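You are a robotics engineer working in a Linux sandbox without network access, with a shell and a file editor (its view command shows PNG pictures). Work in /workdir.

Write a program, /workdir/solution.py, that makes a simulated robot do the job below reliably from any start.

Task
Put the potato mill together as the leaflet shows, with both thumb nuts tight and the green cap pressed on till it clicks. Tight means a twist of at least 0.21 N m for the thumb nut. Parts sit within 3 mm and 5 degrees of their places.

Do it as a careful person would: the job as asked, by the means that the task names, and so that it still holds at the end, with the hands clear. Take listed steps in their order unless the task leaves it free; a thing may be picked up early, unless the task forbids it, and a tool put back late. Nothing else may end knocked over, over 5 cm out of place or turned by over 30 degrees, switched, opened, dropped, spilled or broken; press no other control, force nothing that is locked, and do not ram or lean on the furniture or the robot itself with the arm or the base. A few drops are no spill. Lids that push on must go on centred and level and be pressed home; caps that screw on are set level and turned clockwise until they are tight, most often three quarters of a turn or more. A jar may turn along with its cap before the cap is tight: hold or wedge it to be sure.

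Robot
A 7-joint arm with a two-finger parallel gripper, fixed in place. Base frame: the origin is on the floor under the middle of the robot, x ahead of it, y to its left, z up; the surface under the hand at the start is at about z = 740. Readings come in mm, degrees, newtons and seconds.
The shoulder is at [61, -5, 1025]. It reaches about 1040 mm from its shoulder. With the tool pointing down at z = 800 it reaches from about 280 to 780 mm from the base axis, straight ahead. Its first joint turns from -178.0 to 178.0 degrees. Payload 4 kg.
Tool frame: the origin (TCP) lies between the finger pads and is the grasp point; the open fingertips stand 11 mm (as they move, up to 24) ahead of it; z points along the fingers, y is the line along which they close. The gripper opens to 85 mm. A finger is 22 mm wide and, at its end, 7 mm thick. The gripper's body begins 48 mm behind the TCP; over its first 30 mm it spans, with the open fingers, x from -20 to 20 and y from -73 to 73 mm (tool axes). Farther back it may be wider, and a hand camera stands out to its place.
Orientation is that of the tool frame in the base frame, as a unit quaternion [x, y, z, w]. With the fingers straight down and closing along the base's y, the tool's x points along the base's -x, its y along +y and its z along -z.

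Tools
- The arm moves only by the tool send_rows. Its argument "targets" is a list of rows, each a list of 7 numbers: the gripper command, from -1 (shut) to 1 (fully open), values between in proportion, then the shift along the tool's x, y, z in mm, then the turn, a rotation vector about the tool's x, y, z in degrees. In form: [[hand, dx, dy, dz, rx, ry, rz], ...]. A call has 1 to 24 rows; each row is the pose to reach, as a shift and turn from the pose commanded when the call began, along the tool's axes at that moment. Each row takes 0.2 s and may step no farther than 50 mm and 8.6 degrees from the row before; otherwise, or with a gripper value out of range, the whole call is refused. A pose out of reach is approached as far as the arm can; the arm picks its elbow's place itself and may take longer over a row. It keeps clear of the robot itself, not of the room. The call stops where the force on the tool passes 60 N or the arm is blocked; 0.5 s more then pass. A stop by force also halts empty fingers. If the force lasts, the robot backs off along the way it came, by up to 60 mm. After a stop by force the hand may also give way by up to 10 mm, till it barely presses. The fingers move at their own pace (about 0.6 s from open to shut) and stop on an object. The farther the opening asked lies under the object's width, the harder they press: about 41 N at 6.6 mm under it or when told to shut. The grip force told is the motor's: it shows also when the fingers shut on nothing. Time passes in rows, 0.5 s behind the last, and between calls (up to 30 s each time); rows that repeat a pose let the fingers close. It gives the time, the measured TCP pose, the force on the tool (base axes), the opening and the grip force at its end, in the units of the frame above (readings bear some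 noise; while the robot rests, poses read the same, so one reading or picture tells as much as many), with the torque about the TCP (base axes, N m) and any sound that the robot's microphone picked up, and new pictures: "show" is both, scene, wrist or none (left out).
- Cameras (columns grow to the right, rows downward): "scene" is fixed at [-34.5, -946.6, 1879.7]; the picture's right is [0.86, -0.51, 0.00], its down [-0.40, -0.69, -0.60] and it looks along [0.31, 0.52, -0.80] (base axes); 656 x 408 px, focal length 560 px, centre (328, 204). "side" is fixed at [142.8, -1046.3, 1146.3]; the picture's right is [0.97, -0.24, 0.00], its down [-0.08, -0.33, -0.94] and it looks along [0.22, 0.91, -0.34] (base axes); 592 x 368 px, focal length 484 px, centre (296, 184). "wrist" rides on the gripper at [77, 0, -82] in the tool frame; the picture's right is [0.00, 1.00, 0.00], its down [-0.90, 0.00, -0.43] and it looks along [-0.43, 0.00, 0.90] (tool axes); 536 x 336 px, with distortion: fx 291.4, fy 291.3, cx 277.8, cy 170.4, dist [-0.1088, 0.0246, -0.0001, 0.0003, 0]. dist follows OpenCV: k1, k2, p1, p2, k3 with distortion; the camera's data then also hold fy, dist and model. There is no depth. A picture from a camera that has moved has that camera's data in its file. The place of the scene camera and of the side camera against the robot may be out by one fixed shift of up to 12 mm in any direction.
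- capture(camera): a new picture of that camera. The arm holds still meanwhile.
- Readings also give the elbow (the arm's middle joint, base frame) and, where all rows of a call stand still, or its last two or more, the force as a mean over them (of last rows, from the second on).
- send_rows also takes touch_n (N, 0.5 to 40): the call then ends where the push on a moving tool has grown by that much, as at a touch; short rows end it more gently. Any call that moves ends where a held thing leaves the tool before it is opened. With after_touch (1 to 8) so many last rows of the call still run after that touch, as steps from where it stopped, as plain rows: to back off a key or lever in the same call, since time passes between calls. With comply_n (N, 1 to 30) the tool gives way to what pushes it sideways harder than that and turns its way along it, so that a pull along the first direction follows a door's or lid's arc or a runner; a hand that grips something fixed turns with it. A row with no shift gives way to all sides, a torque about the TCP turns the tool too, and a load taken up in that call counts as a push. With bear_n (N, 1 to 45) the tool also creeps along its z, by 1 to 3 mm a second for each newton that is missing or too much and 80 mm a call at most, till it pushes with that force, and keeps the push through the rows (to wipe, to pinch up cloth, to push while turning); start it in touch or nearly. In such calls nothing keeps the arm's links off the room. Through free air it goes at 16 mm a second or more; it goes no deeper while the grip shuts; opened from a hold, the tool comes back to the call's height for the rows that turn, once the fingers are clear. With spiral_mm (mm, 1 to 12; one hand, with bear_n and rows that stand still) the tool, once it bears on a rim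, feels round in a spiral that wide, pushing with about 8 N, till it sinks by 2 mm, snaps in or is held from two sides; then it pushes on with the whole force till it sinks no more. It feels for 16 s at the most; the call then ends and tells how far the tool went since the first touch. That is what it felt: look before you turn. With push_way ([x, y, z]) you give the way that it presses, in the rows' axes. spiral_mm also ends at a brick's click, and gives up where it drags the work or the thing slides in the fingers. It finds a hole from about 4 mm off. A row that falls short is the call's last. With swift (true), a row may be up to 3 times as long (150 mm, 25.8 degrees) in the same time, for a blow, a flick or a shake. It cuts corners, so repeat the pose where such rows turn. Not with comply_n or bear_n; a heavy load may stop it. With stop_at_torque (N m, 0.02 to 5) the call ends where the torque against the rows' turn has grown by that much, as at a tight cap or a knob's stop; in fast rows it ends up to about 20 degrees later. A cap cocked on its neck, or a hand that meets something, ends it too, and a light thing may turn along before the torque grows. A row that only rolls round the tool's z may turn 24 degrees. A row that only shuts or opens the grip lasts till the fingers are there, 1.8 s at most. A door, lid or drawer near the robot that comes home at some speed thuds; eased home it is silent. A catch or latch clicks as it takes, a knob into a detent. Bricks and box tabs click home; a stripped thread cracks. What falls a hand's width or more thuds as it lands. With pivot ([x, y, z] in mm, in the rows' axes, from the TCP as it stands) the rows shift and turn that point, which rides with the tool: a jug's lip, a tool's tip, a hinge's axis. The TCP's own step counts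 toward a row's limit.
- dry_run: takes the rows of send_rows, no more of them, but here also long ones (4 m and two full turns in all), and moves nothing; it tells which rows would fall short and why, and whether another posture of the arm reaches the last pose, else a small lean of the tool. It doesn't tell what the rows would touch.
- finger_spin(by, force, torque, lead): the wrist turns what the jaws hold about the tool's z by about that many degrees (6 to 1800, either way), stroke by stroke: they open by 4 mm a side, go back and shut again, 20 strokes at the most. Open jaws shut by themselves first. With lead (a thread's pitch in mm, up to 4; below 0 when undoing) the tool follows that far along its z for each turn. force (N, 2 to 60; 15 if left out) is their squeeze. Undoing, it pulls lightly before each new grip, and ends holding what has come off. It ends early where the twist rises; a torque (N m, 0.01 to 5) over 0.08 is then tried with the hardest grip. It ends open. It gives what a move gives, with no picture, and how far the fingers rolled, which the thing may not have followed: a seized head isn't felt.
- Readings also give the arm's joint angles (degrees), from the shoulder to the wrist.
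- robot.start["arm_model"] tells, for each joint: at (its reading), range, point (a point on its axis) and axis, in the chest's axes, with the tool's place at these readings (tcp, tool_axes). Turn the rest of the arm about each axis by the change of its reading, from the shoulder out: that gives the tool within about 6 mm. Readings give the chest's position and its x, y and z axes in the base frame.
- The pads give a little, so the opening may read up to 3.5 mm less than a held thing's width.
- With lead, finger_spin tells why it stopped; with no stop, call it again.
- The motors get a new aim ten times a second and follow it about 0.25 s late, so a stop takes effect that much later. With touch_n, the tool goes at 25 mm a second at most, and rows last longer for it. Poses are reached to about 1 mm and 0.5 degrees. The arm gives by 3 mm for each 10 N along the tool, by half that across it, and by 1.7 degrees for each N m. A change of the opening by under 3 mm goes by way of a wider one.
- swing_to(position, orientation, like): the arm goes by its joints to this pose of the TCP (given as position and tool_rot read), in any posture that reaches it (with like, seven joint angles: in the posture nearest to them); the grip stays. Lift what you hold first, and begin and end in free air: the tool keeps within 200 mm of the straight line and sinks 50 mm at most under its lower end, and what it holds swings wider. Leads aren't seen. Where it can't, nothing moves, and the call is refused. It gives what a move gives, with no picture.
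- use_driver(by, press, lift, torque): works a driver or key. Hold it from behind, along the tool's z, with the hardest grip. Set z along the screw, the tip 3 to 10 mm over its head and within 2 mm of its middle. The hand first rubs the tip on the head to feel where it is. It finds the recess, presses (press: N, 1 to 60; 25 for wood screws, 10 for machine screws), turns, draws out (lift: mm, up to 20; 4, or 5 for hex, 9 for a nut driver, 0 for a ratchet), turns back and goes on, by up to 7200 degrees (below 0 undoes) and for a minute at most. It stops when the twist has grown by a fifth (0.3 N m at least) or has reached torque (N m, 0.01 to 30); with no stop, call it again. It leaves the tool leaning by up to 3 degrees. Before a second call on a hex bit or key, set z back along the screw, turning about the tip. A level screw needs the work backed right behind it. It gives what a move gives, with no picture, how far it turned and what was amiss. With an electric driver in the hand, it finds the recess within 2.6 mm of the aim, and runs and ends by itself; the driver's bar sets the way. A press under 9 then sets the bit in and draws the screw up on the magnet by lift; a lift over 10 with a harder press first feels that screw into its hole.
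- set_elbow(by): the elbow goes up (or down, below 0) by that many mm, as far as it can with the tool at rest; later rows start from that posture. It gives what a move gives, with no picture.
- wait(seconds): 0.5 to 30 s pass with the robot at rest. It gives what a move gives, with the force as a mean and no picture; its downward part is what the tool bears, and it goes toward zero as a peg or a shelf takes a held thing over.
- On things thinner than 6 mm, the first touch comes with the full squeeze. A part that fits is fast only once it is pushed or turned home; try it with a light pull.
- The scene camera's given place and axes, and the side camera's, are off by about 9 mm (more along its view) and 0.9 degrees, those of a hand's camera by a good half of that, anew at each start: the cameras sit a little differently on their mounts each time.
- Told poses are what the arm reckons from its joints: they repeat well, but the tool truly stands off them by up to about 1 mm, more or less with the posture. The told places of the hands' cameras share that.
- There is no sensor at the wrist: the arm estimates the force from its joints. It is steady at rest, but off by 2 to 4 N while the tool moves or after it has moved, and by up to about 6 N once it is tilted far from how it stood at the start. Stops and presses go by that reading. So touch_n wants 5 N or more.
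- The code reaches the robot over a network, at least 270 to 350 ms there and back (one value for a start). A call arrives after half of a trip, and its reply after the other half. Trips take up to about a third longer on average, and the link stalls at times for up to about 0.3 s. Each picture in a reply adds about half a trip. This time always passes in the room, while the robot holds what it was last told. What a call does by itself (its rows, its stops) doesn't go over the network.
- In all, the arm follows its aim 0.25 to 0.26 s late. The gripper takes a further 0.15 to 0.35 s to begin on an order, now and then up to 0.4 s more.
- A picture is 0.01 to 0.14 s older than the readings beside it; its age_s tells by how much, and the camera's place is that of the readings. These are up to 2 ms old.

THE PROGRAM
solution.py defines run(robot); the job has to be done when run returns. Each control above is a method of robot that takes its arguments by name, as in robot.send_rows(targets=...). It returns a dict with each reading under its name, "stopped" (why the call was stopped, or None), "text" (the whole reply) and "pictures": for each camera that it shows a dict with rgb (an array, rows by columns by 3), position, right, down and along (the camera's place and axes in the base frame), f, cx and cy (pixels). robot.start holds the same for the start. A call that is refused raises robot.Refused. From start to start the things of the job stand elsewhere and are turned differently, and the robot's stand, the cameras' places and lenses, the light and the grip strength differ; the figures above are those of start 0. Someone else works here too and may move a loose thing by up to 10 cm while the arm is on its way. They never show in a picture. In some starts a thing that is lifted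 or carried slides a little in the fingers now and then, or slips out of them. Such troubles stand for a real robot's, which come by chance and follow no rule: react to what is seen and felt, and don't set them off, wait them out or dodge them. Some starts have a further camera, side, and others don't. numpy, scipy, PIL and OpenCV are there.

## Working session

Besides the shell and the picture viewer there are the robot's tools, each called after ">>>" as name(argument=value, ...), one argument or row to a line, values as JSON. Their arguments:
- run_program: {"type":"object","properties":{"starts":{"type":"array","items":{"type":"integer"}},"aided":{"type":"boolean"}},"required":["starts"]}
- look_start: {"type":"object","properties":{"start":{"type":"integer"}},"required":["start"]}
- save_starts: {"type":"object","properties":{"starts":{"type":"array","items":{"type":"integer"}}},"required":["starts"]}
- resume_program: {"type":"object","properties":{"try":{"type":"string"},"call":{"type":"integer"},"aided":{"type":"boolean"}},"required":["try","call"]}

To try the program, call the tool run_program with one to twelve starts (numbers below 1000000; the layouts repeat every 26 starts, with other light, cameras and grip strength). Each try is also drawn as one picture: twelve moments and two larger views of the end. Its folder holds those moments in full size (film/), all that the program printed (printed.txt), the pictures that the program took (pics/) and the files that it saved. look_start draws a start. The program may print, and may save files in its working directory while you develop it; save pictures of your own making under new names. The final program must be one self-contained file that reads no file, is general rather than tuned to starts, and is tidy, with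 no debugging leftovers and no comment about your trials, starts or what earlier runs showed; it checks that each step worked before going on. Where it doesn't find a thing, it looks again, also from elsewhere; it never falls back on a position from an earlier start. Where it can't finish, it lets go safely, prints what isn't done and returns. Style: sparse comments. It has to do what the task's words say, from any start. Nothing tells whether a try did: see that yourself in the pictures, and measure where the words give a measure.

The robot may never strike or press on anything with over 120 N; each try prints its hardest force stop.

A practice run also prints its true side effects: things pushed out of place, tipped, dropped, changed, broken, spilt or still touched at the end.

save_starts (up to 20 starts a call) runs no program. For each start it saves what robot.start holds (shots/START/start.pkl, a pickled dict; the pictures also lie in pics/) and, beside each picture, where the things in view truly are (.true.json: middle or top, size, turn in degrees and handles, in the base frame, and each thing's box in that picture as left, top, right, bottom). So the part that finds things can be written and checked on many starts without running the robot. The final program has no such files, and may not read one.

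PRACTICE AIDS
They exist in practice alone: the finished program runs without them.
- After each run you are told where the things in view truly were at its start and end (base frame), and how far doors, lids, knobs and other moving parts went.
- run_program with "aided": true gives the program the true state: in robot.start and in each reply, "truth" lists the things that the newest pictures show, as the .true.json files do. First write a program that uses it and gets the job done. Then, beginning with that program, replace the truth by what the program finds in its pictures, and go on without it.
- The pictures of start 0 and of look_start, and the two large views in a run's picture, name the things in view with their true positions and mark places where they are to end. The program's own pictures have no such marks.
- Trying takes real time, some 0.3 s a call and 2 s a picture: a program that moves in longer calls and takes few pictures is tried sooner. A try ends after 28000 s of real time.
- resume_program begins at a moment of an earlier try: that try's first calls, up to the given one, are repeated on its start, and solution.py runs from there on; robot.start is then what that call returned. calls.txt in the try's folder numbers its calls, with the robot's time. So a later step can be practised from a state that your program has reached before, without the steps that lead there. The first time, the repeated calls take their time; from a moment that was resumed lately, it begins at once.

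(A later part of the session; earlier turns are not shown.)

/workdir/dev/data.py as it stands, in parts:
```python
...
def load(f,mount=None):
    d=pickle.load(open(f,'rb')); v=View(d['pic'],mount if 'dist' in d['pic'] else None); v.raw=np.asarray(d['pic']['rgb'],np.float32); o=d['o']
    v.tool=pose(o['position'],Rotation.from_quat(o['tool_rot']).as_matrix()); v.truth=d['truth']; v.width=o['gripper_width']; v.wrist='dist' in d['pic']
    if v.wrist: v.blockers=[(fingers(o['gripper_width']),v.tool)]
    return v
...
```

```bash
cd /workdir && grep -E '^  #(38[3-9]|39[0-1]|40[0-9]|42[0-9]) ' runs/013_start23/log.txt | cut -c1-260; python - <<'E'
import pickle,glob
f=sorted(glob.glob('runs/013_start23/p*.pkl'))[-1]
d=pickle.load(open(f,'rb'))
for t in d['truth']:
    if 'nut' in t['name'] or 'cap' in t['name']: print(t)
E
```

```text
  #383 swing_to {} t 1000.3 p [141.6, 480.4, 961.9] F [-2, -1, 0] w 43.3 q [78, 28, -4, 85, 2, 66, 83]  
  #384 send_rows {'touch_n': 10, 'n': 10, 'to': [0.0, -0.4, -0.6, 40.9, 0.3, -0.0, -0.1]} t 1003.2 p [141.9, 479.6, 921.5] F [-1, -1, 0] w 43.3 q [77, 31, -4, 89, 2, 60, 83]  
  #385 send_rows {'touch_n': 10, 'n': 2, 'to': [0.0, 0.2, 0.3, 1.5, -0.3, -0.2, -0.0]} t 1004.5 p [141.8, 479.4, 920.0] F [-1, 0, 0] w 43.3 q [78, 31, -4, 89, 3, 60, 82]  
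  #386 finger_spin {'by': 1800, 'force': 15, 'torque': 0.4, 'lead': 1.25} t 1077.6 p [142.7, 481.4, 915.8] F [0, -2, 0] w 44.1 q [118, 81, 118, 91, -79, 117, -175]  fingers rolled: 831.0 | strokes: 6
  #387 send_rows {'touch_n': 10, 'n': 3, 'to': [0.0, 1.4, -0.9, -4.2, 0.2, 0.0, 0.0]} t 1079.1 p [142.2, 479.6, 920.3] F [0, -1, -1] w 44.1 q [118, 80, 118, 91, -79, 118, -175]  
  #388 finger_spin {'by': 1800, 'force': 15, 'torque': 0.4, 'lead': 1.25} t 1101.9 p [141.9, 481.0, 921.1] F [-1, -1, -1] w 28.9 q [118, 80, 118, 91, -79, 117, -176] the arm has no room for the strokes fingers rolled: 0.0 | strokes: 3 | stopped: the arm has no
  #389 send_rows {'touch_n': 10, 'n': 2, 'to': [0.0, 0.5, -0.9, 1.0, 0.5, 0.2, -0.0]} t 1103.3 p [142.6, 478.6, 919.6] F [-1, 0, 0] w 43.3 q [118, 80, 118, 91, -78, 117, -176]  
  #390 finger_spin {'by': 1800, 'force': 15, 'torque': 0.4, 'lead': 1.25} t 1124.8 p [142.0, 481.0, 921.0] F [-2, -2, -1] w 28.9 q [118, 80, 118, 91, -79, 117, -176] the arm has no room for the strokes fingers rolled: 0.0 | strokes: 3 | stopped: the arm has no
  #391 send_rows {'touch_n': 10, 'n': 2, 'to': [0.0, 0.6, -0.9, 1.0, 0.4, 0.1, 0.0]} t 1126.7 p [142.2, 479.5, 920.4] F [-1, -1, -1] w 43.3 q [118, 80, 118, 91, -78, 117, -175]  
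  #400 send_rows {'n': 7, 'to': [0.0, 0.0, -0.0, -60.0, 0.0, 0.0, 0.0]} t 1223.3 p [143.1, 479.4, 940.6] F [-1, -1, -1] w 43.3 q [118, 78, 118, 90, -77, 118, -175]  out of reach, approached as far as the arm can: row 3 (row 3: joint 6, 7 at its end (1 is at th
  #401 send_rows {'n': 1, 'to': [0.0, 0.0, 0.0, 0.0, 0.0, 0.0, 0.0]} t 1224.3 p [143.1, 479.4, 940.4] F [-1, -1, -1] w 43.3 q [118, 78, 118, 90, -77, 118, -175]  
  #402 send_rows {'n': 3, 'to': [0.0, -0.0, 0.4, -35.6, 0.0, 0.0, 0.0]} t 1225.8 p [143.8, 476.8, 964.0] F [-1, -1, 0] w 43.3 q [118, 74, 118, 88, -74, 118, -176]  out of reach, approached as far as the arm can: row 2 (row 2: joint 6, 7 at its end (1 is at the
  #403 swing_to {} t 1239.8 p [142.3, 479.9, 976.5] F [-1, -1, 0] w 43.3 q [79, 28, -1, 84, 1, 69, 84]  
  #404 send_rows {'n': 2, 'to': [0.0, 0.5, -0.1, 14.5, -0.2, 0.0, -0.2]} t 1241.1 p [141.4, 479.7, 961.0] F [0, 0, 0] w 43.3 q [79, 28, -2, 85, 1, 67, 85]  
  #405 send_rows {'touch_n': 10, 'n': 9, 'to': [0.0, -0.3, 0.4, 40.0, -0.2, 0.0, 0.3]} t 1243.8 p [141.9, 479.9, 921.6] F [-1, -1, 3] w 43.3 q [79, 30, -2, 89, 1, 60, 84]  
  #406 send_rows {'touch_n': 10, 'n': 2, 'to': [0.0, 0.1, 0.0, 1.6, 0.2, -0.1, -0.0]} t 1245.1 p [141.8, 480.2, 919.5] F [-1, -1, 2] w 43.3 q [79, 31, -2, 90, 1, 60, 84]  
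  #407 finger_spin {'by': 1800, 'force': 15, 'torque': 0.4, 'lead': 1.25} t 1316.9 p [143.4, 482.1, 915.8] F [2, -1, -1] w 44.5 q [117, 81, 118, 90, -79, 117, -175]  fingers rolled: 831.0 | strokes: 6
  #408 send_rows {'touch_n': 10, 'n': 3, 'to': [0.0, 2.4, -1.2, -4.2, -0.2, -0.2, 0.0]} t 1319.0 p [141.4, 480.3, 920.2] F [1, 0, -2] w 43.3 q [118, 80, 118, 91, -78, 117, -175]  
  #409 finger_spin {'by': 1800, 'force': 15, 'torque': 0.4, 'lead': 1.25} t 1341.1 p [141.9, 481.2, 921.0] F [0, 0, -2] w 29.6 q [118, 80, 118, 91, -79, 117, -175] the arm has no room for the strokes fingers rolled: 0.0 | strokes: 3 | stopped: the arm has no r
  #420 send_rows {'n': 1, 'to': [0.0, 0.0, 0.0, 0.0, 0.0, 0.0, 0.0]} t 1460.8 p [142.5, 481.6, 921.1] F [-1, -1, 0] w 43.3 q [118, 80, 118, 91, -79, 117, -176]  
  #421 send_rows {'n': 7, 'to': [0.0, -0.0, 0.0, -60.0, 0.0, 0.0, 0.0]} t 1462.3 p [143.7, 479.7, 940.7] F [-1, -1, -2] w 43.3 q [117, 78, 119, 90, -77, 118, -176]  out of reach, approached as far as the arm can: row 3 (row 3: joint 6, 7 at its end (1 is at th
  #422 send_rows {'n': 1, 'to': [0.0, 0.0, 0.0, 0.0, 0.0, 0.0, 0.0]} t 1463.4 p [143.7, 479.6, 940.4] F [-1, -1, -2] w 43.3 q [117, 78, 119, 90, -77, 118, -176]  
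  #423 send_rows {'n': 3, 'to': [0.0, -0.2, 0.5, -35.6, 0.0, 0.0, 0.0]} t 1464.7 p [144.0, 477.4, 964.0] F [-1, -1, -1] w 43.3 q [118, 74, 118, 88, -75, 117, -175]  out of reach, approached as far as the arm can: row 2 (row 2: joint 6, 7 at its end (1 is at th
  #424 swing_to {} t 1478.7 p [141.9, 479.8, 975.6] F [-2, 0, -1] w 43.3 q [80, 27, -1, 84, 1, 69, 84]  
  #425 send_rows {'n': 2, 'to': [0.0, 0.2, 0.1, 13.6, -0.0, 0.3, -0.2]} t 1480.0 p [141.2, 480.2, 961.9] F [-1, 0, 0] w 43.3 q [79, 28, -2, 85, 0, 67, 85]  
  #426 send_rows {'touch_n': 10, 'n': 10, 'to': [0.0, -1.0, -0.0, 40.9, -0.1, -0.5, 0.4]} t 1482.9 p [142.4, 479.7, 921.1] F [0, 0, 1] w 43.3 q [79, 31, -2, 89, 1, 60, 84]  
  #427 send_rows {'touch_n': 10, 'n': 2, 'to': [0.0, 0.6, 0.1, 1.1, 0.0, -0.2, -0.0]} t 1484.2 p [142.2, 479.9, 920.4] F [0, 0, 0] w 43.3 q [80, 31, -2, 90, 2, 60, 84]  
  #428 finger_spin {'by': 1800, 'force': 15, 'torque': 0.4, 'lead': 1.25} t 1558.5 p [142.9, 482.5, 918.8] F [0, 0, 0] w 45.2 q [81, 31, 1, 89, -1, 60, -89]  fingers rolled: 631.0 | strokes: 8
  #429 send_rows {'touch_n': 10, 'n': 3, 'to': [0.0, -0.6, 2.7, -1.2, 0.1, 0.0, 0.0]} t 1560.5 p [141.7, 479.8, 919.5] F [0, 0, 0] w 43.7 q [81, 31, 1, 90, -1, 60, -90]  
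{'name': 'thumb nut', 'centre': [-41.0, 517.0, 897.0], 'size': [30.0, 30.0, 15.0], 'yaw': 60.0, 'tilt': 0, 'foot_top_z': [890.0, 905.0]}
{'name': 'thumb nut', 'centre': [144.0, 482.0, 897.0], 'size': [30.0, 30.0, 15.0], 'yaw': -145.0, 'tilt': 0, 'foot_top_z': [890.0, 905.0]}
{'name': 'end cap', 'centre': [49.0, 500.0, 918.0], 'size': [20.0, 20.0, 18.0], 'yaw': 108.0, 'tilt': 3, 'foot_top_z': [908.0, 928.0]}
```

```bash
cd /workdir && for s in 10 12 14 20 23 24; do echo start $s; grep -B1 -E 'finger_spin' runs/013_start$s/log.txt | grep -v '^--' | sed -E "s/.*(send_rows|finger_spin).* t ([0-9.]*) p.* q (\[[^]]*\]).*(rolled: [0-9.]* \| strokes: [0-9]*).*/   \3 \4/; s/.*(send_rows).* q (\[[^]]*\]).*/\2/" | grep -v STRIP | paste - - | cut -c1-120 | uniq | head -12; done
```

```text
start 10
[66, 38, 0, 75, 0, 66, 88]	   [85, 42, 36, 75, -24, 71, -175] rolled: 1000.0 | strokes: 6
[87, 42, 39, 76, -27, 71, -173]	   [85, 42, 36, 75, -24, 71, -176] rolled: 900.0 | strokes: 6
[87, 42, 39, 76, -26, 71, -174]	   [85, 42, 36, 76, -24, 70, -175] rolled: 720.0 | strokes: 5
[87, 42, 40, 76, -27, 71, -174]	   [68, 38, 3, 75, -3, 66, -74] rolled: 423.0 | strokes: 7
[68, 38, 4, 75, -2, 67, -75]	   [62, 39, -8, 74, 5, 67, -36] rolled: 111.0 | strokes: 5
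[84, 28, -1, 95, 0, 58, 85]	   [67, 31, -28, 94, 16, 59, 21] rolled: 770.0 | strokes: 5
[66, 30, -28, 94, 16, 59, 21]	   [88, 28, 5, 95, -2, 57, -112] rolled: 870.0 | strokes: 6
[88, 28, 5, 95, -2, 58, -112]	   [91, 28, 8, 95, -4, 57, -131] rolled: 740.0 | strokes: 5
[90, 27, 8, 95, -4, 57, -130]	   [92, 27, 10, 96, -5, 57, -139] rolled: 730.0 | strokes: 5
[91, 27, 10, 95, -5, 57, -138]	   [86, 28, 1, 95, -1, 57, -152] rolled: 550.0 | strokes: 6
[86, 28, 2, 95, 0, 58, -153]	   [85, 28, -1, 95, 1, 57, -118] rolled: 501.0 | strokes: 7
[84, 28, -1, 94, 1, 58, -116]	   [84, 28, 0, 95, -1, 57, -111] rolled: 777.0 | strokes: 6
start 12
[-22, 19, -1, 108, 0, 52, 89]	   [30, 39, 80, 111, -42, 68, -176] rolled: 1030.0 | strokes: 6
[31, 41, 83, 110, -44, 71, -174]	   [32, 50, 93, 110, -51, 79, -176] rolled: 730.0 | strokes: 5
[31, 52, 96, 110, -53, 82, -174]	   [22, 80, 124, 110, -67, 118, -175] rolled: 600.0 | strokes: 6
[22, 80, 124, 110, -67, 118, -175]	   [32, 55, 99, 110, -54, 86, -175] rolled: 521.0 | strokes: 6
[30, 58, 101, 110, -56, 89, -173]	   [24, 30, 65, 110, -31, 60, -83] rolled: 238.0 | strokes: 7
[-16, 41, -1, 70, 1, 69, 84]	   [9, 47, 48, 71, -34, 76, -163] rolled: 990.0 | strokes: 6
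[8, 47, 48, 72, -34, 76, -162]	   [8, 47, 47, 71, -33, 76, -163] rolled: 720.0 | strokes: 5
[8, 46, 47, 71, -33, 76, -163]	   [-6, 42, 19, 70, -14, 70, -60] rolled: 531.0 | strokes: 6
[-5, 42, 19, 70, -14, 70, -60]	   [-13, 42, 5, 69, -4, 70, -8] rolled: 476.0 | strokes: 8
[-12, 41, 6, 70, -4, 69, -8]	   [-4, 42, 21, 70, -15, 70, -68] rolled: 419.0 | strokes: 7
start 14
[77, 47, -4, 58, 3, 75, 91]	   [90, 49, 27, 58, -20, 77, -166] rolled: 990.0 | strokes: 6
[90, 48, 27, 59, -20, 77, -166]	   [88, 48, 21, 58, -17, 76, -158] rolled: 890.0 | strokes: 6
[89, 48, 22, 59, -16, 76, -158]	   [77, 48, -4, 57, 4, 75, -54] rolled: 295.0 | strokes: 4
[92, 47, -9, 58, 7, 75, 86]	   [105, 47, 18, 60, -14, 74, -172] rolled: 991.0 | strokes: 6
[104, 47, 18, 59, -14, 76, -172]	   [103, 47, 15, 59, -12, 76, -163] rolled: 710.0 | strokes: 5
[103, 47, 16, 60, -12, 75, -163]	   [86, 50, -26, 58, 21, 77, -72] rolled: 476.0 | strokes: 5
   [98, 47, 4, 59, -3, 75, -148] rolled: 90.0 | strokes: 2	   [96, 47, -2, 59, 1, 75, -119] rolled: 90.0 | strokes: 2
   [99, 46, 6, 60, -4, 74, -146] rolled: 90.0 | strokes: 2	   [96, 47, 0, 59, 0, 74, -117] rolled: 90.0 | strokes: 2
   [100, 46, 7, 60, -6, 74, -144] rolled: 90.0 | strokes: 2	
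start 20
[67, 47, -2, 59, 2, 74, 88]	   [81, 49, 29, 59, -22, 77, -168] rolled: 990.0 | strokes: 6
[81, 48, 29, 59, -22, 77, -168]	   [79, 48, 25, 59, -18, 76, -160] rolled: 890.0 | strokes: 6
[79, 48, 24, 60, -18, 76, -160]	   [67, 47, -2, 59, 1, 74, -57] rolled: 296.0 | strokes: 4
[84, 37, -3, 78, 2, 65, 86]	   [104, 40, 34, 78, -23, 69, -175] rolled: 1001.0 | strokes: 6
[106, 40, 36, 79, -24, 68, -174]	   [105, 41, 35, 78, -23, 69, -176] rolled: 900.0 | strokes: 6
[107, 41, 40, 79, -26, 69, -173]	   [84, 37, -2, 77, 2, 65, -53] rolled: 270.0 | strokes: 4
start 23
[94, 36, -12, 80, 7, 64, 91]	   [86, 39, -27, 80, 20, 66, 51] rolled: 570.0 | strokes: 7
[85, 39, -28, 79, 19, 66, 52]	   [93, 36, -13, 81, 7, 64, -39] rolled: 820.0 | strokes: 6
[94, 37, -12, 80, 8, 65, -40]	   [97, 36, -7, 81, 4, 64, -77] rolled: 760.0 | strokes: 5
[97, 36, -7, 80, 4, 65, -77]	   [74, 47, -53, 79, 38, 73, 90] rolled: 31.0 | strokes: 2
[78, 31, -4, 89, 3, 60, 82]	   [118, 81, 118, 91, -79, 117, -175] rolled: 831.0 | strokes: 6
[118, 80, 118, 91, -79, 118, -175]	   [118, 80, 118, 91, -79, 117, -176] rolled: 0.0 | strokes: 3
[118, 80, 118, 91, -78, 117, -176]	   [118, 80, 118, 91, -79, 117, -176] rolled: 0.0 | strokes: 3
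[118, 80, 118, 91, -78, 117, -175]	   [118, 80, 118, 91, -78, 117, -176] rolled: 0.0 | strokes: 3
[118, 80, 118, 91, -78, 117, -176]	   [118, 80, 118, 91, -79, 117, -176] rolled: 0.0 | strokes: 3
[118, 80, 118, 91, -79, 117, -176]	   [118, 80, 118, 91, -79, 117, -176] rolled: 0.0 | strokes: 3
[118, 80, 118, 91, -78, 117, -176]	   [118, 80, 118, 91, -79, 117, -176] rolled: 0.0 | strokes: 3
[79, 31, -2, 90, 1, 60, 84]	   [117, 81, 118, 90, -79, 117, -175] rolled: 831.0 | strokes: 6
start 24
[88, 44, -4, 65, 2, 71, 89]	   [104, 45, 30, 67, -21, 73, -175] rolled: 1001.0 | strokes: 6
[105, 46, 33, 67, -24, 74, -173]	   [102, 44, 24, 67, -18, 72, -167] rolled: 710.0 | strokes: 5
[101, 44, 24, 66, -18, 73, -167]	   [91, 43, 3, 66, -3, 70, -95] rolled: 450.0 | strokes: 5
[76, 25, -1, 100, 0, 56, 87]	   [68, 26, -14, 100, 8, 55, -20] rolled: 820.0 | strokes: 6
[67, 26, -14, 99, 7, 56, -20]	   [88, 25, 16, 101, -8, 55, -155] rolled: 870.0 | strokes: 6
[88, 25, 16, 100, -8, 56, -155]	   [63, 27, -20, 99, 10, 57, -33] rolled: 510.0 | strokes: 6
```

```bash
cd /workdir && grep -v '^  #' runs/013_start4/log.txt | awk '/===== sieve/{f=1} f' | grep -v '^mate' | cut -c1-200 | head -64
```

```text
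===== sieve disc 109 233
plan [('sieve disc', 0, 4)] 0
pick sieve disc lean 0.0 cost 4.39 support 0.78 moved 0.27 TRUE-est [1.4, -1.8, -0.5] c [395, 115, 749] yaw 143.0/-166 tilt 0/0.0
width 0.0 22
TROUBLE the grip missed it
base now [0.26, 0.27, 0.0] TRUE-est [1.0, -1.3, 0.7] c [416, 333, 821] yaw -39.0/141 tilt 0/0.2
found sieve disc [54.15, 0.81] TRUE-est [1.3, -1.6, -0.5] c [441, 32, 749] yaw 143.0/0 tilt 0/0.0
plan [('sieve disc', 0, 4)] 0
pick sieve disc lean 0.0 cost 3.7 support 0.77 moved 0.21 TRUE-est [1.1, -1.5, -0.5] c [441, 32, 749] yaw 143.0/180 tilt 0/0.0
width 21.6 22
in hand 0.78 0.78 shift [-0.09, 0.34, -0.03] turn [0.04, 0.04, 0.0] TRUE-est [1.0, -1.5, 0.6] c [416, 333, 933] yaw -160.0/-129 tilt 0/0.3
in hand 0.75 0.75 shift [0.11, 0.16, -0.06] turn [-0.06, -0.01, -0.0] TRUE-est [1.4, -0.9, 0.5] c [416, 332, 852] yaw -159.0/-128 tilt 0/0.5
down left 0.96 rise 8 [-0.34, -0.07] [0.6, -1.2, 1.3]
placed 0.66 [-0.94, -0.04, 0.0] TRUE-est [1.4, -0.8, -0.5] c [415, 333, 831] yaw -150.0/-129 tilt 0/0.2
===== spindle 149 300
plan [('spindle', 0, 0)] 0
pick spindle lean 0.0 cost 0.27 support 0.81 moved 0.35 TRUE-est [0.5, -1.6, -0.5] c [294, 226, 799] yaw -139.0/-140 tilt 0/0.0
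width 12.0 12
in hand 0.69 0.69 shift [-0.17, 0.35, 0.38] turn [-0.03, -0.02, -0.37] TRUE-est [1.8, -0.8, 0.5] c [416, 332, 941] yaw 142.0/142 tilt 0/0.3
in hand 0.72 0.72 shift [0.24, 0.25, -0.11] turn [-0.04, 0.03, -0.11] TRUE-est [1.3, -0.8, -0.1] c [415, 332, 900] yaw 142.0/142 tilt 0/0.2
down left 0.58 rise 16.0 [0.31, 0.49] [0.1, -0.6, -0.8]
placed 0.77 [0.18, 0.5, 0.0] TRUE-est [1.2, -0.5, 0.5] c [415, 334, 873] yaw 141.0/141 tilt 0/0.2
===== cream sleeve 173 340
plan [('cream sleeve', 0, 4)] 0
pick cream sleeve lean 0.0 cost 4.19 support 0.87 moved 1.14 TRUE-est [0.4, -2.4, 0.0] c [612, -12, 766] yaw -132.0/-105 tilt 0/0.0
width 18.7 20
DROP cream sleeve 5 12
TROUBLE it slipped out of the fingers
base now [0.0, 0.0, 0.0] TRUE-est [1.4, -0.8, 0.0] c [416, 333, 821] yaw -39.0/141 tilt 0/0.2
seated? [-1.2, -0.24, -0.31] 0.0
found cap [20.97, 0.87] TRUE-est [1.4, -1.0, 0.0] c [360, 533, 749] yaw 63.0/0 tilt 0/0.0
found cream sleeve [10.2, 0.7] TRUE-est [0.7, -2.1, -0.6] c [469, 252, 767] yaw -160.0/21 tilt 90/90.0
plan [('cream sleeve', -12, 7)] 0
pick cream sleeve lean -12.0 cost 6.81 support 0.87 moved 0.32 TRUE-est [2.1, -0.9, 0.0] c [522, 407, 766] yaw 20.0/180 tilt 0/0.0
width 18.5 20
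in hand 0.84 0.84 shift [-0.04, 0.84, -0.18] turn [-0.43, -0.0, 0.09] TRUE-est [0.7, -1.2, 0.8] c [355, 374, 951] yaw 148.0/-54 tilt 1/0.2
in hand 0.9 0.9 shift [-0.06, 0.04, -0.03] turn [-0.16, -0.05, 0.03] TRUE-est [0.1, -1.7, 0.5] c [343, 391, 940] yaw 148.0/-53 tilt 1/0.2
down left 0.38 rise 76.0 [-0.13, 0.49] [-2.1, 2.3, 2.6]
placed 0.87 [-1.14, 0.64, 0.0] TRUE-est [0.6, -1.4, 0.0] c [342, 391, 852] yaw 148.0/-54 tilt 0/0.1
===== cream sleeve 213 432
plan [('cream sleeve', -45, 29)] 0
pick cream sleeve lean -45 cost 28.7 support 0.85 moved 0.78 TRUE-est [0.4, -1.3, -0.6] c [469, 252, 767] yaw -160.0/-159 tilt 90/90.0
width 19.7 20
TROUBLE it slipped out of the fingers
base now [0.0, 0.0, 0.0] TRUE-est [0.2, 0.1, 0.1] c [416, 333, 821] yaw -39.0/141 tilt 0/0.1
seated? [0.68, -0.07, -0.08] 0.0
found cream sleeve [22.77, 0.84] TRUE-est [1.0, -1.0, -0.5] c [466, 251, 767] yaw -157.0/24 tilt 90/90.0
plan [('cream sleeve', 45, 37)] 0
pick cream sleeve lean 45 cost 36.78 support 0.87 moved 0.41 TRUE-est [1.2, -1.3, -0.5] c [466, 251, 767] yaw -157.0/68 tilt 90/90.0
width 18.5 20
DROP cream sleeve 13 22
TROUBLE it slipped out of the fingers
base now [-1.22, 1.17, 0.0] TRUE-est [1.5, -1.1, 0.1] c [416, 333, 821] yaw -39.0/141 tilt 0/0.1
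seated? [0.67, -0.17, -0.0] 0.0
found cream sleeve [24.0, 0.79] TRUE-est [2.9, 0.1, 0.3] c [525, 130, 750] yaw 51.0/49 tilt 90/90.0
plan [('brass collar', 45, 28)] 0
pick brass collar lean 45 cost 28.0 support 0.78 moved 1.02 TRUE-est [1.4, -0.5, 0.0] c [508, 116, 752] yaw 128.0/-135 tilt 0/0.0
width 22.8 22.4
in hand 0.91 0.91 shift [0.46, 0.25, -0.25] turn [0.01, 0.01, 0.01] TRUE-est [0.3, -0.3, -0.7] c [161, 489, 786] yaw 167.0/-90 tilt 2/0.2
plan [('cream sleeve', 45, 29)] 0
pick cream sleeve lean 45 cost 29.36 support 0.8 moved 2.43 TRUE-est [-0.5, -0.5, -0.7] c [524, 129, 749] yaw 49.0/94 tilt 90/90.0
width 18.5 20
in hand 0.72 0.72 shift [-0.22, 0.6, 0.04] turn [-0.04, 0.29, -0.03] TRUE-est [0.8, -1.6, -1.5] c [502, 256, 948] yaw -166.0/-53 tilt 180/0.2
in hand 0.81 0.81 shift [-0.05, -0.09, 0.13] turn [0.03, 0.12, 0.03] TRUE-est [1.0, -2.0, -1.7] c [490, 274, 938] yaw -166.0/-53 tilt 180/0.4
```

```bash
cd /workdir && cat src/b_parts.py
```

```text
# ---------------------------------------------------------------- the hand

DOWN = np.diag([-1., 1, -1])
CAMERA = pose([76.8, 0, -81.6], np.array([[0, 1, 0], [-.9026, 0, -.4303], [-.4303, 0, .9026]]).T)


def fingertip(width):
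    return np.sqrt(57.15 ** 2 - (width / 2 - 5.2) ** 2) - 32.9


def hand_spans(width):
    """Lowest and highest corner of the boxes that hold the hand's +y half, fingers first."""
    y, z = width / 2, fingertip(width)
    return np.array([[(-11, y, z - 38), (11, y + 7.5, z)],
                     [(-7, y, z - 38), (7, y + 9, z - 14)],
                     [(-13, y, z - 50), (13, y + 15, z - 39)],
                     [(-21, y, z - 66), (21, y + 34, z - 47)],
                     [(-22, 0, -100), (22, 74, -47)],
                     [(-40, 0, -150), (40, 45, -73)],
                     [(-64, 0, -117), (103, 20, -73)],
                     [(28, 0, -167), (82, 48, -133)],
                     [(-50, 0, -350), (50, 50, -140)]], float)


def fingers(width):
    """What the hand camera sees of them."""
    pieces = [((3.7, -20.5), (23, 8, 35), 0), ((9, -27), (16, 9, 38), 0), ((8, -57), (30, 16, 38), 0),
              ((30, -66), (28, 50, 20), -40)]
    return Shape(*[Box([0, k * (width / 2 + y), fingertip(width) + z], size, rx(k * slant))
                   for (y, z), size, slant in pieces for k in (1, -1)])


# ---------------------------------------------------------------- the parts

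TABLE = 740.
POST = 94.
ROUND = [pose(R=rz(a)) for a in range(0, 360, 15)]
HALVES = [pose(), pose(R=rz(180))]
LEANS = (0, 12, -12, 24, -24, 36, -36, 48, -48)


class Grip:
    """The tool's pose on a part, with the fingertips `depth` beyond the point `at`."""

    def __init__(self, at, width, depth, lean=0, roll=0, yaw=0, cost=0., spare=14):
        R = rx(roll) @ ry(lean) @ DOWN
        self.T = pose(R=rz(yaw)) @ pose(at - R[:, 2] * (fingertip(width) - depth), R)
        self.at, self.width, self.open = rz(yaw) @ at, width, width + spare
        self.lean, self.cost = lean, cost + abs(wrap(lean, 180)) / 12

    def narrowed(self):
        """The same for tight places, with the fingers opened less and not as deep."""
        grip = copy.copy(self)
        grip.T, grip.open, grip.cost = self.T @ pose(-1.5 * Z), self.open - 7, self.cost + 7
        return grip


def grips_at(at, width, depth, yaws=(0,), leans=LEANS, **more):
    """Grips at several leans, each with the fingers' lowest corner `depth` under `at`."""
    return [Grip(np.array(at, float), width, (depth - 11 * abs(np.sin(a))) / np.cos(a), np.degrees(a), yaw=yaw, **more)
            for a in np.radians(leans) for yaw in yaws]


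def tipping_grips(height, width, yaws=(0,), leans=(45, -45)):
    """Slanted grips that clear the table whether the part stands or lies."""
    return [Grip(height * Z, width, -.5, lean, yaw=yaw, cost=2) for lean in leans for yaw in yaws]


def side_grips(height, width, depth, yaws=(0,), leans=LEANS[:5], cost=0):
    """Grips from above on a part that lies on its side."""
    return [Grip(height * Z, width, depth - abs(off) / 5.5, side + off, yaw=yaw, cost=cost + abs(off) / 12 - 5)
            for side in (90, -90) for off in leans for yaw in yaws]


def sleeve_grips(length, width):
    height = length - min(10, .3 * length)
    return (grips_at(height * Z, width, 13) + tipping_grips(height, width) + side_grips(length / 2, width, 7)
            + side_grips(length - 8, width, 7, leans=LEANS[:7], cost=9))


def knob_grips(height, width, depth):
    """For a squat part, which may also lie on its side or its head."""
    return (grips_at(height * Z, width, depth) + tipping_grips(height, width, leans=(45, -45, 135, -135))
            + side_grips(height, width, 7) + [Grip(height * Z, width, 2.5, 180)])


def rim_grips(radius, height, slant, yaws=(0,)):
    return [g for k in (1, -1) for g in grips_at([0, k * radius, height], 3, 11, yaws, LEANS[:7], roll=-k * slant,
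                                                 spare=17)]


# Colour tests on the logs of brightness (l), red over green (a) and green over blue (b), all 0 for the table.
TINTS = {
    "red": lambda l, a, b: (a > .25) & (b < .45 * a),
    "green": lambda l, a, b: a < -.12,
    "brass": lambda l, a, b: (b > .18) & (a < .55 * b) | (l > .2) & (a < .01) & (b > .05),
    "cream": lambda l, a, b: (b > .08) & (b < .42) & (a < .68 * b) & (l > -1.4),
    "wood": lambda l, a, b: (a > .14) & (b > .8 * a) & (b < 1.9 * a),
    "black": lambda l, a, b: (l < -.65) & (a < .2 - .08 * l) & (b < .15 - .08 * l) | (l < -2) & (a < .75),
    "grey": lambda l, a, b: (abs(a) < .15) & (abs(b) < .09) & (l > -1.6),
    "paper": lambda l, a, b: (b > .025) & (b < .12) & (l > -.6),
}


class Kind:
    """`turns` are the poses that leave a part looking the same, `rests` the tilts (about x) at which it can lie."""

    def __init__(self, name, tint, shape, turns=(pose(),), grips=(), rests=(), flips=False, roll=0):
        self.name, self.tint, self.shape, self.turns, self.roll = name, tint, shape, turns, roll
        self.grips = [*grips, *(g.narrowed() for g in grips)]
        self.height, self.rests = shape.cloud[:, 2].max(), (0, *rests)
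        self.flips = [pose(), pose(self.height * Z, rx(180))][:1 + flips]

    def lying(self, spot, tilt, yaw):
        """The pose with the part's middle over a spot on a surface."""
        R = rz(yaw) @ rx(tilt) @ rz(self.roll * (tilt != 0))
        return pose(spot - R @ self.shape.middle * [1, 1, 0] - (self.shape.cloud @ R[2]).min() * Z, R)

    def yaws(self, tilt, step):
        if tilt % 180 == 0 and self.turns is ROUND:
            return [0]
        same = len(self.flips) > 1 or tilt % 180 == 0 and self.turns is HALVES
        return np.arange(0, 180 if same else 360, step)


FINE = range(0, 180, 10)
BASE = Kind("base", "red", Shape(
    Box(11 * Z, [234.5, 139.5, 14], rounding=3.7), tube(50, 46.3, 6.3, 0, z=18), rod(2, 0, 4),
    *[Lathe([(4, 18), (4, 160), (3, 162), (0, 162)], x) for x in (POST, -POST)]), HALVES)
BLACK = Kind("black sleeve", "black", Shape(tube(10, 4.4, 60)), ROUND, sleeve_grips(60, 20), [90], True)
CREAM = Kind("cream sleeve", "cream", Shape(tube(10, 4.4, 52)), ROUND, sleeve_grips(52, 20), [90], True)
COLLAR = Kind("brass collar", "brass", Shape(tube(11.25, 6.2, 24)), ROUND, sleeve_grips(24, 22.4), [90], True)
BOWL = Kind("bowl", "grey", Shape(
    Lathe([(0, 0), (41, 0), (57, 28.6), (60, 52), (57.5, 52), (54.3, 29.4), (38.8, 3.3), (0, 3.3)])),
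    ROUND, rim_grips(57.8, 45, 7.3), [180])
HOPPER = Kind("hopper", "grey", Shape(
    Lathe([(39.5, 0), (50, 0), (50, 10), (69, 52), (65.5, 52), (47.8, 10), (47.8, 4), (39.5, 4), (39.5, 0)]),
    *[s for k in (1, -1) for s in (tube(13, 4.7, 8, 1.2, k * POST), Box([k * 68, 0, 4], [36, 20, 8]))]),
    HALVES, rim_grips(64, 45, 24, range(-60, 61, 15)))
SIEVE = Kind("sieve disc", "grey", Shape(tube(46, 4.4, 3, 0), tube(11, 4.4, 16, 1.6, z=3)), ROUND,
             grips_at(13 * Z, 22, 8))
SPINDLE = Kind("spindle", "grey", Shape(
    Lathe([(0, 0), (3, 0), (4, 2), (4, 16.3), (0, 16.3)]), rod(11.9, 16.3, 28.2), rod(5.9, 28.2, 69.5),
    Box(76.4 * Z, [7.8, 7.8, 13.8]), Lathe([(0, 83.3), (3, 83.3), (3, 93.5), (2.1, 95), (0, 95)]),
    *[Box([k * 27.5, 0, 13.3], [28.2, 29.4, 2.3], rx(k * 42.4)) for k in (1, -1)]),
    HALVES, grips_at(55 * Z, 12, 13, FINE) + tipping_grips(41, 12, FINE[7:12], (45, -45, 51, -51))
    + side_grips(43, 12, 6, FINE[7:12]) + side_grips(57, 12, 4, FINE[7:12]), [97.8], roll=-2)
BRIDGE = Kind("bridge", "red", Shape(
    tube(17, 6.6, 12, 1.8),
    *[s for k in (1, -1) for s in (tube(14, 4.5, 12, 1.8, k * POST), Box([k * 48, 0, 6], [72, 17, 12]))]),
    HALVES, grips_at([42, 0, 6], 17, 4) + grips_at([-42, 0, 6], 17, 4, cost=2)
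    + grips_at(6 * Z, 34, 4, (30, -30, 45, -45), cost=4), flips=True)
NUT = Kind("thumb nut", "brass", Shape(tube(8.5, 4.3, 4.4, 0), tube(14.6, 4.3, 10.6, z=4.4)), ROUND,
           knob_grips(10, 29, 7), [180, 90])
CRANK = Kind("crank", "grey", Shape(
    Box(7 * Z, [21.5, 21.5, 14]), Box(5 * Z, [104, 12, 10]), rod(10.7, 0, 17, -52),
    Lathe([(0, 0), (8.8, 0), (8.8, 14), (6.3, 26), (10.9, 39.5), (6, 50), (0, 50)], 52)),
    grips=grips_at(7 * Z, 21.5, 5) + grips_at(7 * Z, 21.5, 5, (180,), cost=1.5)
    + [g for a in range(0, 360, 15) for g in grips_at(rz(-a) @ [-52, 0, 9], 21.4, 7, (a,), LEANS[1::2], cost=9)]
    + [Grip(rz(-a) @ [52, 0, 39.5], 21.8, 0, lean, yaw=a, cost=25) for a in (90, -90) for lean in (45, -45)],
    rests=[90, -90])
CAP = Kind("cap", "green", Shape(Lathe([(0, 12), (3.2, 12), (3.2, 0), (9.85, 0), (9.85, 15), (8.5, 17), (4, 18), (0, 18)])),
           ROUND, knob_grips(9, 20, 6.5), [180, 90])
STAND = Kind("parts stand", "wood", Shape(
    Box(5 * Z, [200, 125, 10]), Lathe([(9.5, 10), (9.5, 23), (4.4, 23), (4.4, 10)], -44.5, -27),
    *[rod(3.4, 10, 32, x, 37.5) for x in (-75, -25, 25, 75)]))
LEAFLET = Kind("leaflet", "paper", Shape(
    Box([0, -19, 132.7], [420, 3, 301], rx(-29)), Box([0, -27.3, 121.4], [408, .1, 264.5], rx(-29)),
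    Box([152.7, -73.5, 38.8], [93, .1, 55.5], rx(-29)), Box([0, 45, 65], [4, 100, 130])))


# The height of the surfaces on which other things can lie.
DECKS = {STAND: 10, BRIDGE: 12, BASE: 18, BOWL: 3.3, SIEVE: 3}


class Thing:
    def __init__(self, kind, T):
        self.kind, self.shape, self.T, self.placed = kind, kind.shape, T, False

    def cloud(self):
        return apply(self.T, self.shape.cloud)

    def middle(self):
        return apply(self.T, self.shape.middle)

    def neighbours(self, things):
        return [(t.shape, t.T) for t in things
                if t is not self and norm(t.middle() - self.middle()) < t.shape.radius + self.shape.radius + 90]

    def upright(self):
        return max((self.T @ F)[2, 2] for F in self.kind.flips) > .9

    def leeway(self, mm):
        """How far each shift and turn may be off for a thing at rest."""
        return [mm, mm, 0, 0, 0, 0 if self.kind.turns is ROUND and abs(self.T[2, 2]) > .99 else mm]
```

```bash
cd /workdir && grep -v '^  #' runs/013_start4/log.txt | awk '/===== brass/{f=1} f' | cut -c1-200 | head -24; echo; awk '/===== brass/{f=1} f' runs/013_start4/log.txt | grep '^  #' | head -24 | sed -E 's/ q \[[^]]*\]//' | cut -c1-220
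```

```text
===== brass collar 294 657
plan [('brass collar', -24, 5)] 0
pick brass collar lean -24.0 cost 4.78 support 0.9 moved 1.33 TRUE-est [1.5, -0.8, 0.0] c [162, 489, 752] yaw 167.0/-165 tilt 0/0.0
width 22.3 22.4
in hand 0.79 0.79 shift [-0.19, 0.59, -0.58] turn [-0.09, -0.04, 0.04] TRUE-est [1.4, -0.9, -0.0] c [398, 320, 954] yaw -172.0/-143 tilt 0/0.0
mate [430, 189] [1.52, 0.67, 0.0] [-0.49, -0.44, 0.37] TRUE-est [24.7, -11.0, -1.3] c [440, 325, 871] yaw 170.0/141 tilt 52/0.6
TROUBLE its place is not where it was
in hand 0.84 0.84 shift [0.03, -0.13, -0.09] turn [0.01, -0.04, -0.0] TRUE-est [1.3, -0.6, -0.0] c [163, 488, 787] yaw 166.0/-165 tilt 0/0.3
base now [-0.18, -0.69, 0.0] TRUE-est [1.2, -0.6, 0.2] c [416, 333, 821] yaw -39.0/141 tilt 0/0.1
plan [('brass collar', -12, 5)] 0
pick brass collar lean -12.0 cost 4.84 support 0.87 moved 0.79 TRUE-est [1.0, -1.3, 0.0] c [162, 487, 752] yaw 166.0/180 tilt 0/0.0
width 22.8 22.4
in hand 0.89 0.89 shift [0.06, 0.38, -0.24] turn [0.03, -0.17, -0.01] TRUE-est [1.4, -0.9, -0.1] c [407, 313, 954] yaw -127.0/-114 tilt 0/0.2
mate [385, 203] [1.07, 0.44, 0.0] [-0.21, -0.22, 0.71] TRUE-est [25.1, -9.8, -1.3] c [440, 325, 871] yaw 170.0/141 tilt 52/0.3
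in hand 0.85 0.85 shift [0.12, 0.05, -0.15] turn [-0.03, -0.1, 0.01] TRUE-est [0.8, -1.6, 0.2] c [416, 333, 944] yaw -127.0/-113 tilt 0/0.2
mate [737, 362] [0.65, 1.18, 0.0] [1.06, -0.57, 0.96] TRUE-est [25.0, -10.1, -1.3] c [440, 325, 871] yaw 170.0/142 tilt 52/1.1
down left 11.7 rise 66.7 [2.68, 1.99] [-0.4, 1.1, 1.7]
in hand 0.53 0.53 shift [-0.2, -0.02, -0.29] turn [-0.0, 0.01, 0.0] TRUE-est [1.3, -0.9, 0.1] c [416, 335, 944] yaw -123.0/-114 tilt 13/0.2
mate [1095, 498] [-0.17, 0.96, 0.0] [0.94, 0.07, -1.05] TRUE-est [27.1, -11.3, -3.3] c [442, 324, 869] yaw -163.0/141 tilt 55/1.9
down left 11.89 rise 66.7 [2.89, 1.43] [0.7, 1.6, 3.6]
in hand 0.44 0.44 shift [-0.1, 0.02, -0.08] turn [0.0, -0.01, -0.0] TRUE-est [0.5, -0.9, 0.2] c [416, 335, 944] yaw -123.0/-114 tilt 13/0.2
mate [1452, 652] [-0.9, 0.93, 0.0] [1.0, 0.65, -1.26] TRUE-est [26.5, -10.4, -2.3] c [441, 325, 870] yaw -167.0/140 tilt 54/2.7
TROUBLE its place is not where it was
in hand 0.54 0.54 shift [-0.08, -0.13, 0.05] turn [0.02, -0.04, -0.01] TRUE-est [1.7, -1.0, -0.3] c [162, 487, 787] yaw 171.0/-180 tilt 13/0.2

  #295 send_rows {'n': 1, 'to': [-0.1, 0.0, 0.0, 0.0, 0.0, 0.0, 0.0]} t 659.4 p [525.1, 227.2, 929.0] F [0, 1, 0] w 36.5  
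  #296 send_rows {'n': 3, 'to': [-0.1, 32.9, 0.0, -33.5, 0.0, 0.0, 0.0]} t 660.8 p [525.1, 226.8, 976.0] F [-1, 0, -1] w 36.5  
  #297 swing_to {} t 670.5 p [191.2, 494.6, 976.4] F [0, -1, 0] w 36.5  
  #298 send_rows {'n': 6, 'to': [-0.1, 61.9, 0.5, 137.2, -0.2, 0.1, 0.3]} t 672.5 p [192.6, 494.8, 824.6] F [-1, -1, 1] w 36.5  
  #299 capture wrist
  #300 send_rows {'n': 3, 'to': [-0.1, -2.0, -2.3, 31.8, 0.3, -0.2, -0.4]} t 674.3 p [177.5, 492.5, 796.9] F [0, 0, 1] w 36.5  
  #301 send_rows {'touch_n': 9, 'n': 9, 'to': [-0.1, 0.7, -0.4, 28.3, -0.2, -0.1, -0.2]} t 676.9 p [166.5, 490.5, 770.9] F [0, 0, 1] w 36.5  
  #302 send_rows {'n': 1, 'to': [-1.0, 0.0, 0.0, 0.0, 0.0, 0.0, 0.0]} t 678.2 p [166.5, 490.5, 770.8] F [0, 0, 1] w 22.3  
  #303 send_rows {'n': 5, 'to': [-1.0, -14.4, -0.0, -31.9, 0.0, 0.0, 0.0]} t 680.0 p [166.9, 490.7, 807.0] F [0, 0, -2] w 22.3  
  #304 send_rows {'n': 7, 'to': [-1.0, -54.7, -0.1, -122.2, 0.0, 0.0, 0.0]} t 682.4 p [167.2, 490.4, 940.1] F [-1, -1, 0] w 22.3  
  #305 swing_to {} t 685.4 p [402.0, 323.0, 972.8] F [-1, 1, -1] w 22.3  
  #306 capture wrist
  #307 swing_to {} t 689.4 p [167.5, 488.8, 941.1] F [-1, -1, 0] w 22.3  
  #308 send_rows {'n': 5, 'to': [-1.0, 55.8, -0.1, 123.3, 0.1, -0.1, -0.0]} t 691.3 p [167.8, 489.1, 805.3] F [-1, -1, 0] w 22.3  
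  #309 capture wrist
  #310 send_rows {'touch_n': 10, 'n': 7, 'to': [-1.0, 10.9, -0.2, 24.7, -0.0, 0.3, 0.2]} t 694.0 p [167.7, 489.8, 778.7] F [0, 1, 1] w 22.3  
  #311 send_rows {'touch_n': 8, 'n': 8, 'to': [-1.0, 3.5, 0.4, 8.7, -0.3, -0.2, -0.3]} t 696.4 p [167.2, 489.0, 770.8] F [-1, -1, 3] w 22.3  
  #312 send_rows {'n': 1, 'to': [-0.1, 0.0, 0.0, 0.0, 0.0, 0.0, 0.0]} t 697.8 p [167.3, 488.9, 769.5] F [0, 0, 1] w 36.5  
  #313 send_rows {'n': 4, 'to': [-0.1, -0.0, 0.0, -20.0, 0.0, 0.0, 0.0]} t 699.4 p [175.6, 491.5, 787.7] F [-1, 0, -1] w 36.5  
  #314 send_rows {'n': 4, 'to': [-0.1, 0.0, 0.0, -40.0, 0.0, 0.0, 0.0]} t 701.0 p [191.1, 495.6, 824.3] F [-1, -1, -1] w 36.5  
  #315 send_rows {'n': 1, 'to': [-1.0, 0.0, 0.0, 0.0, 0.0, 0.0, 0.0]} t 702.8 p [190.9, 495.6, 824.1] F [0, -1, -1] w 0.0  
  #316 send_rows {'n': 4, 'to': [-1.0, -29.4, 0.0, -65.4, 0.0, 0.0, 0.0]} t 704.4 p [191.3, 495.5, 895.7] F [0, -2, 0] w 0.0  
  #317 swing_to {} t 708.6 p [297.6, 357.7, 990.4] F [1, 1, -2] w 0.0  
  #318 capture wrist
```

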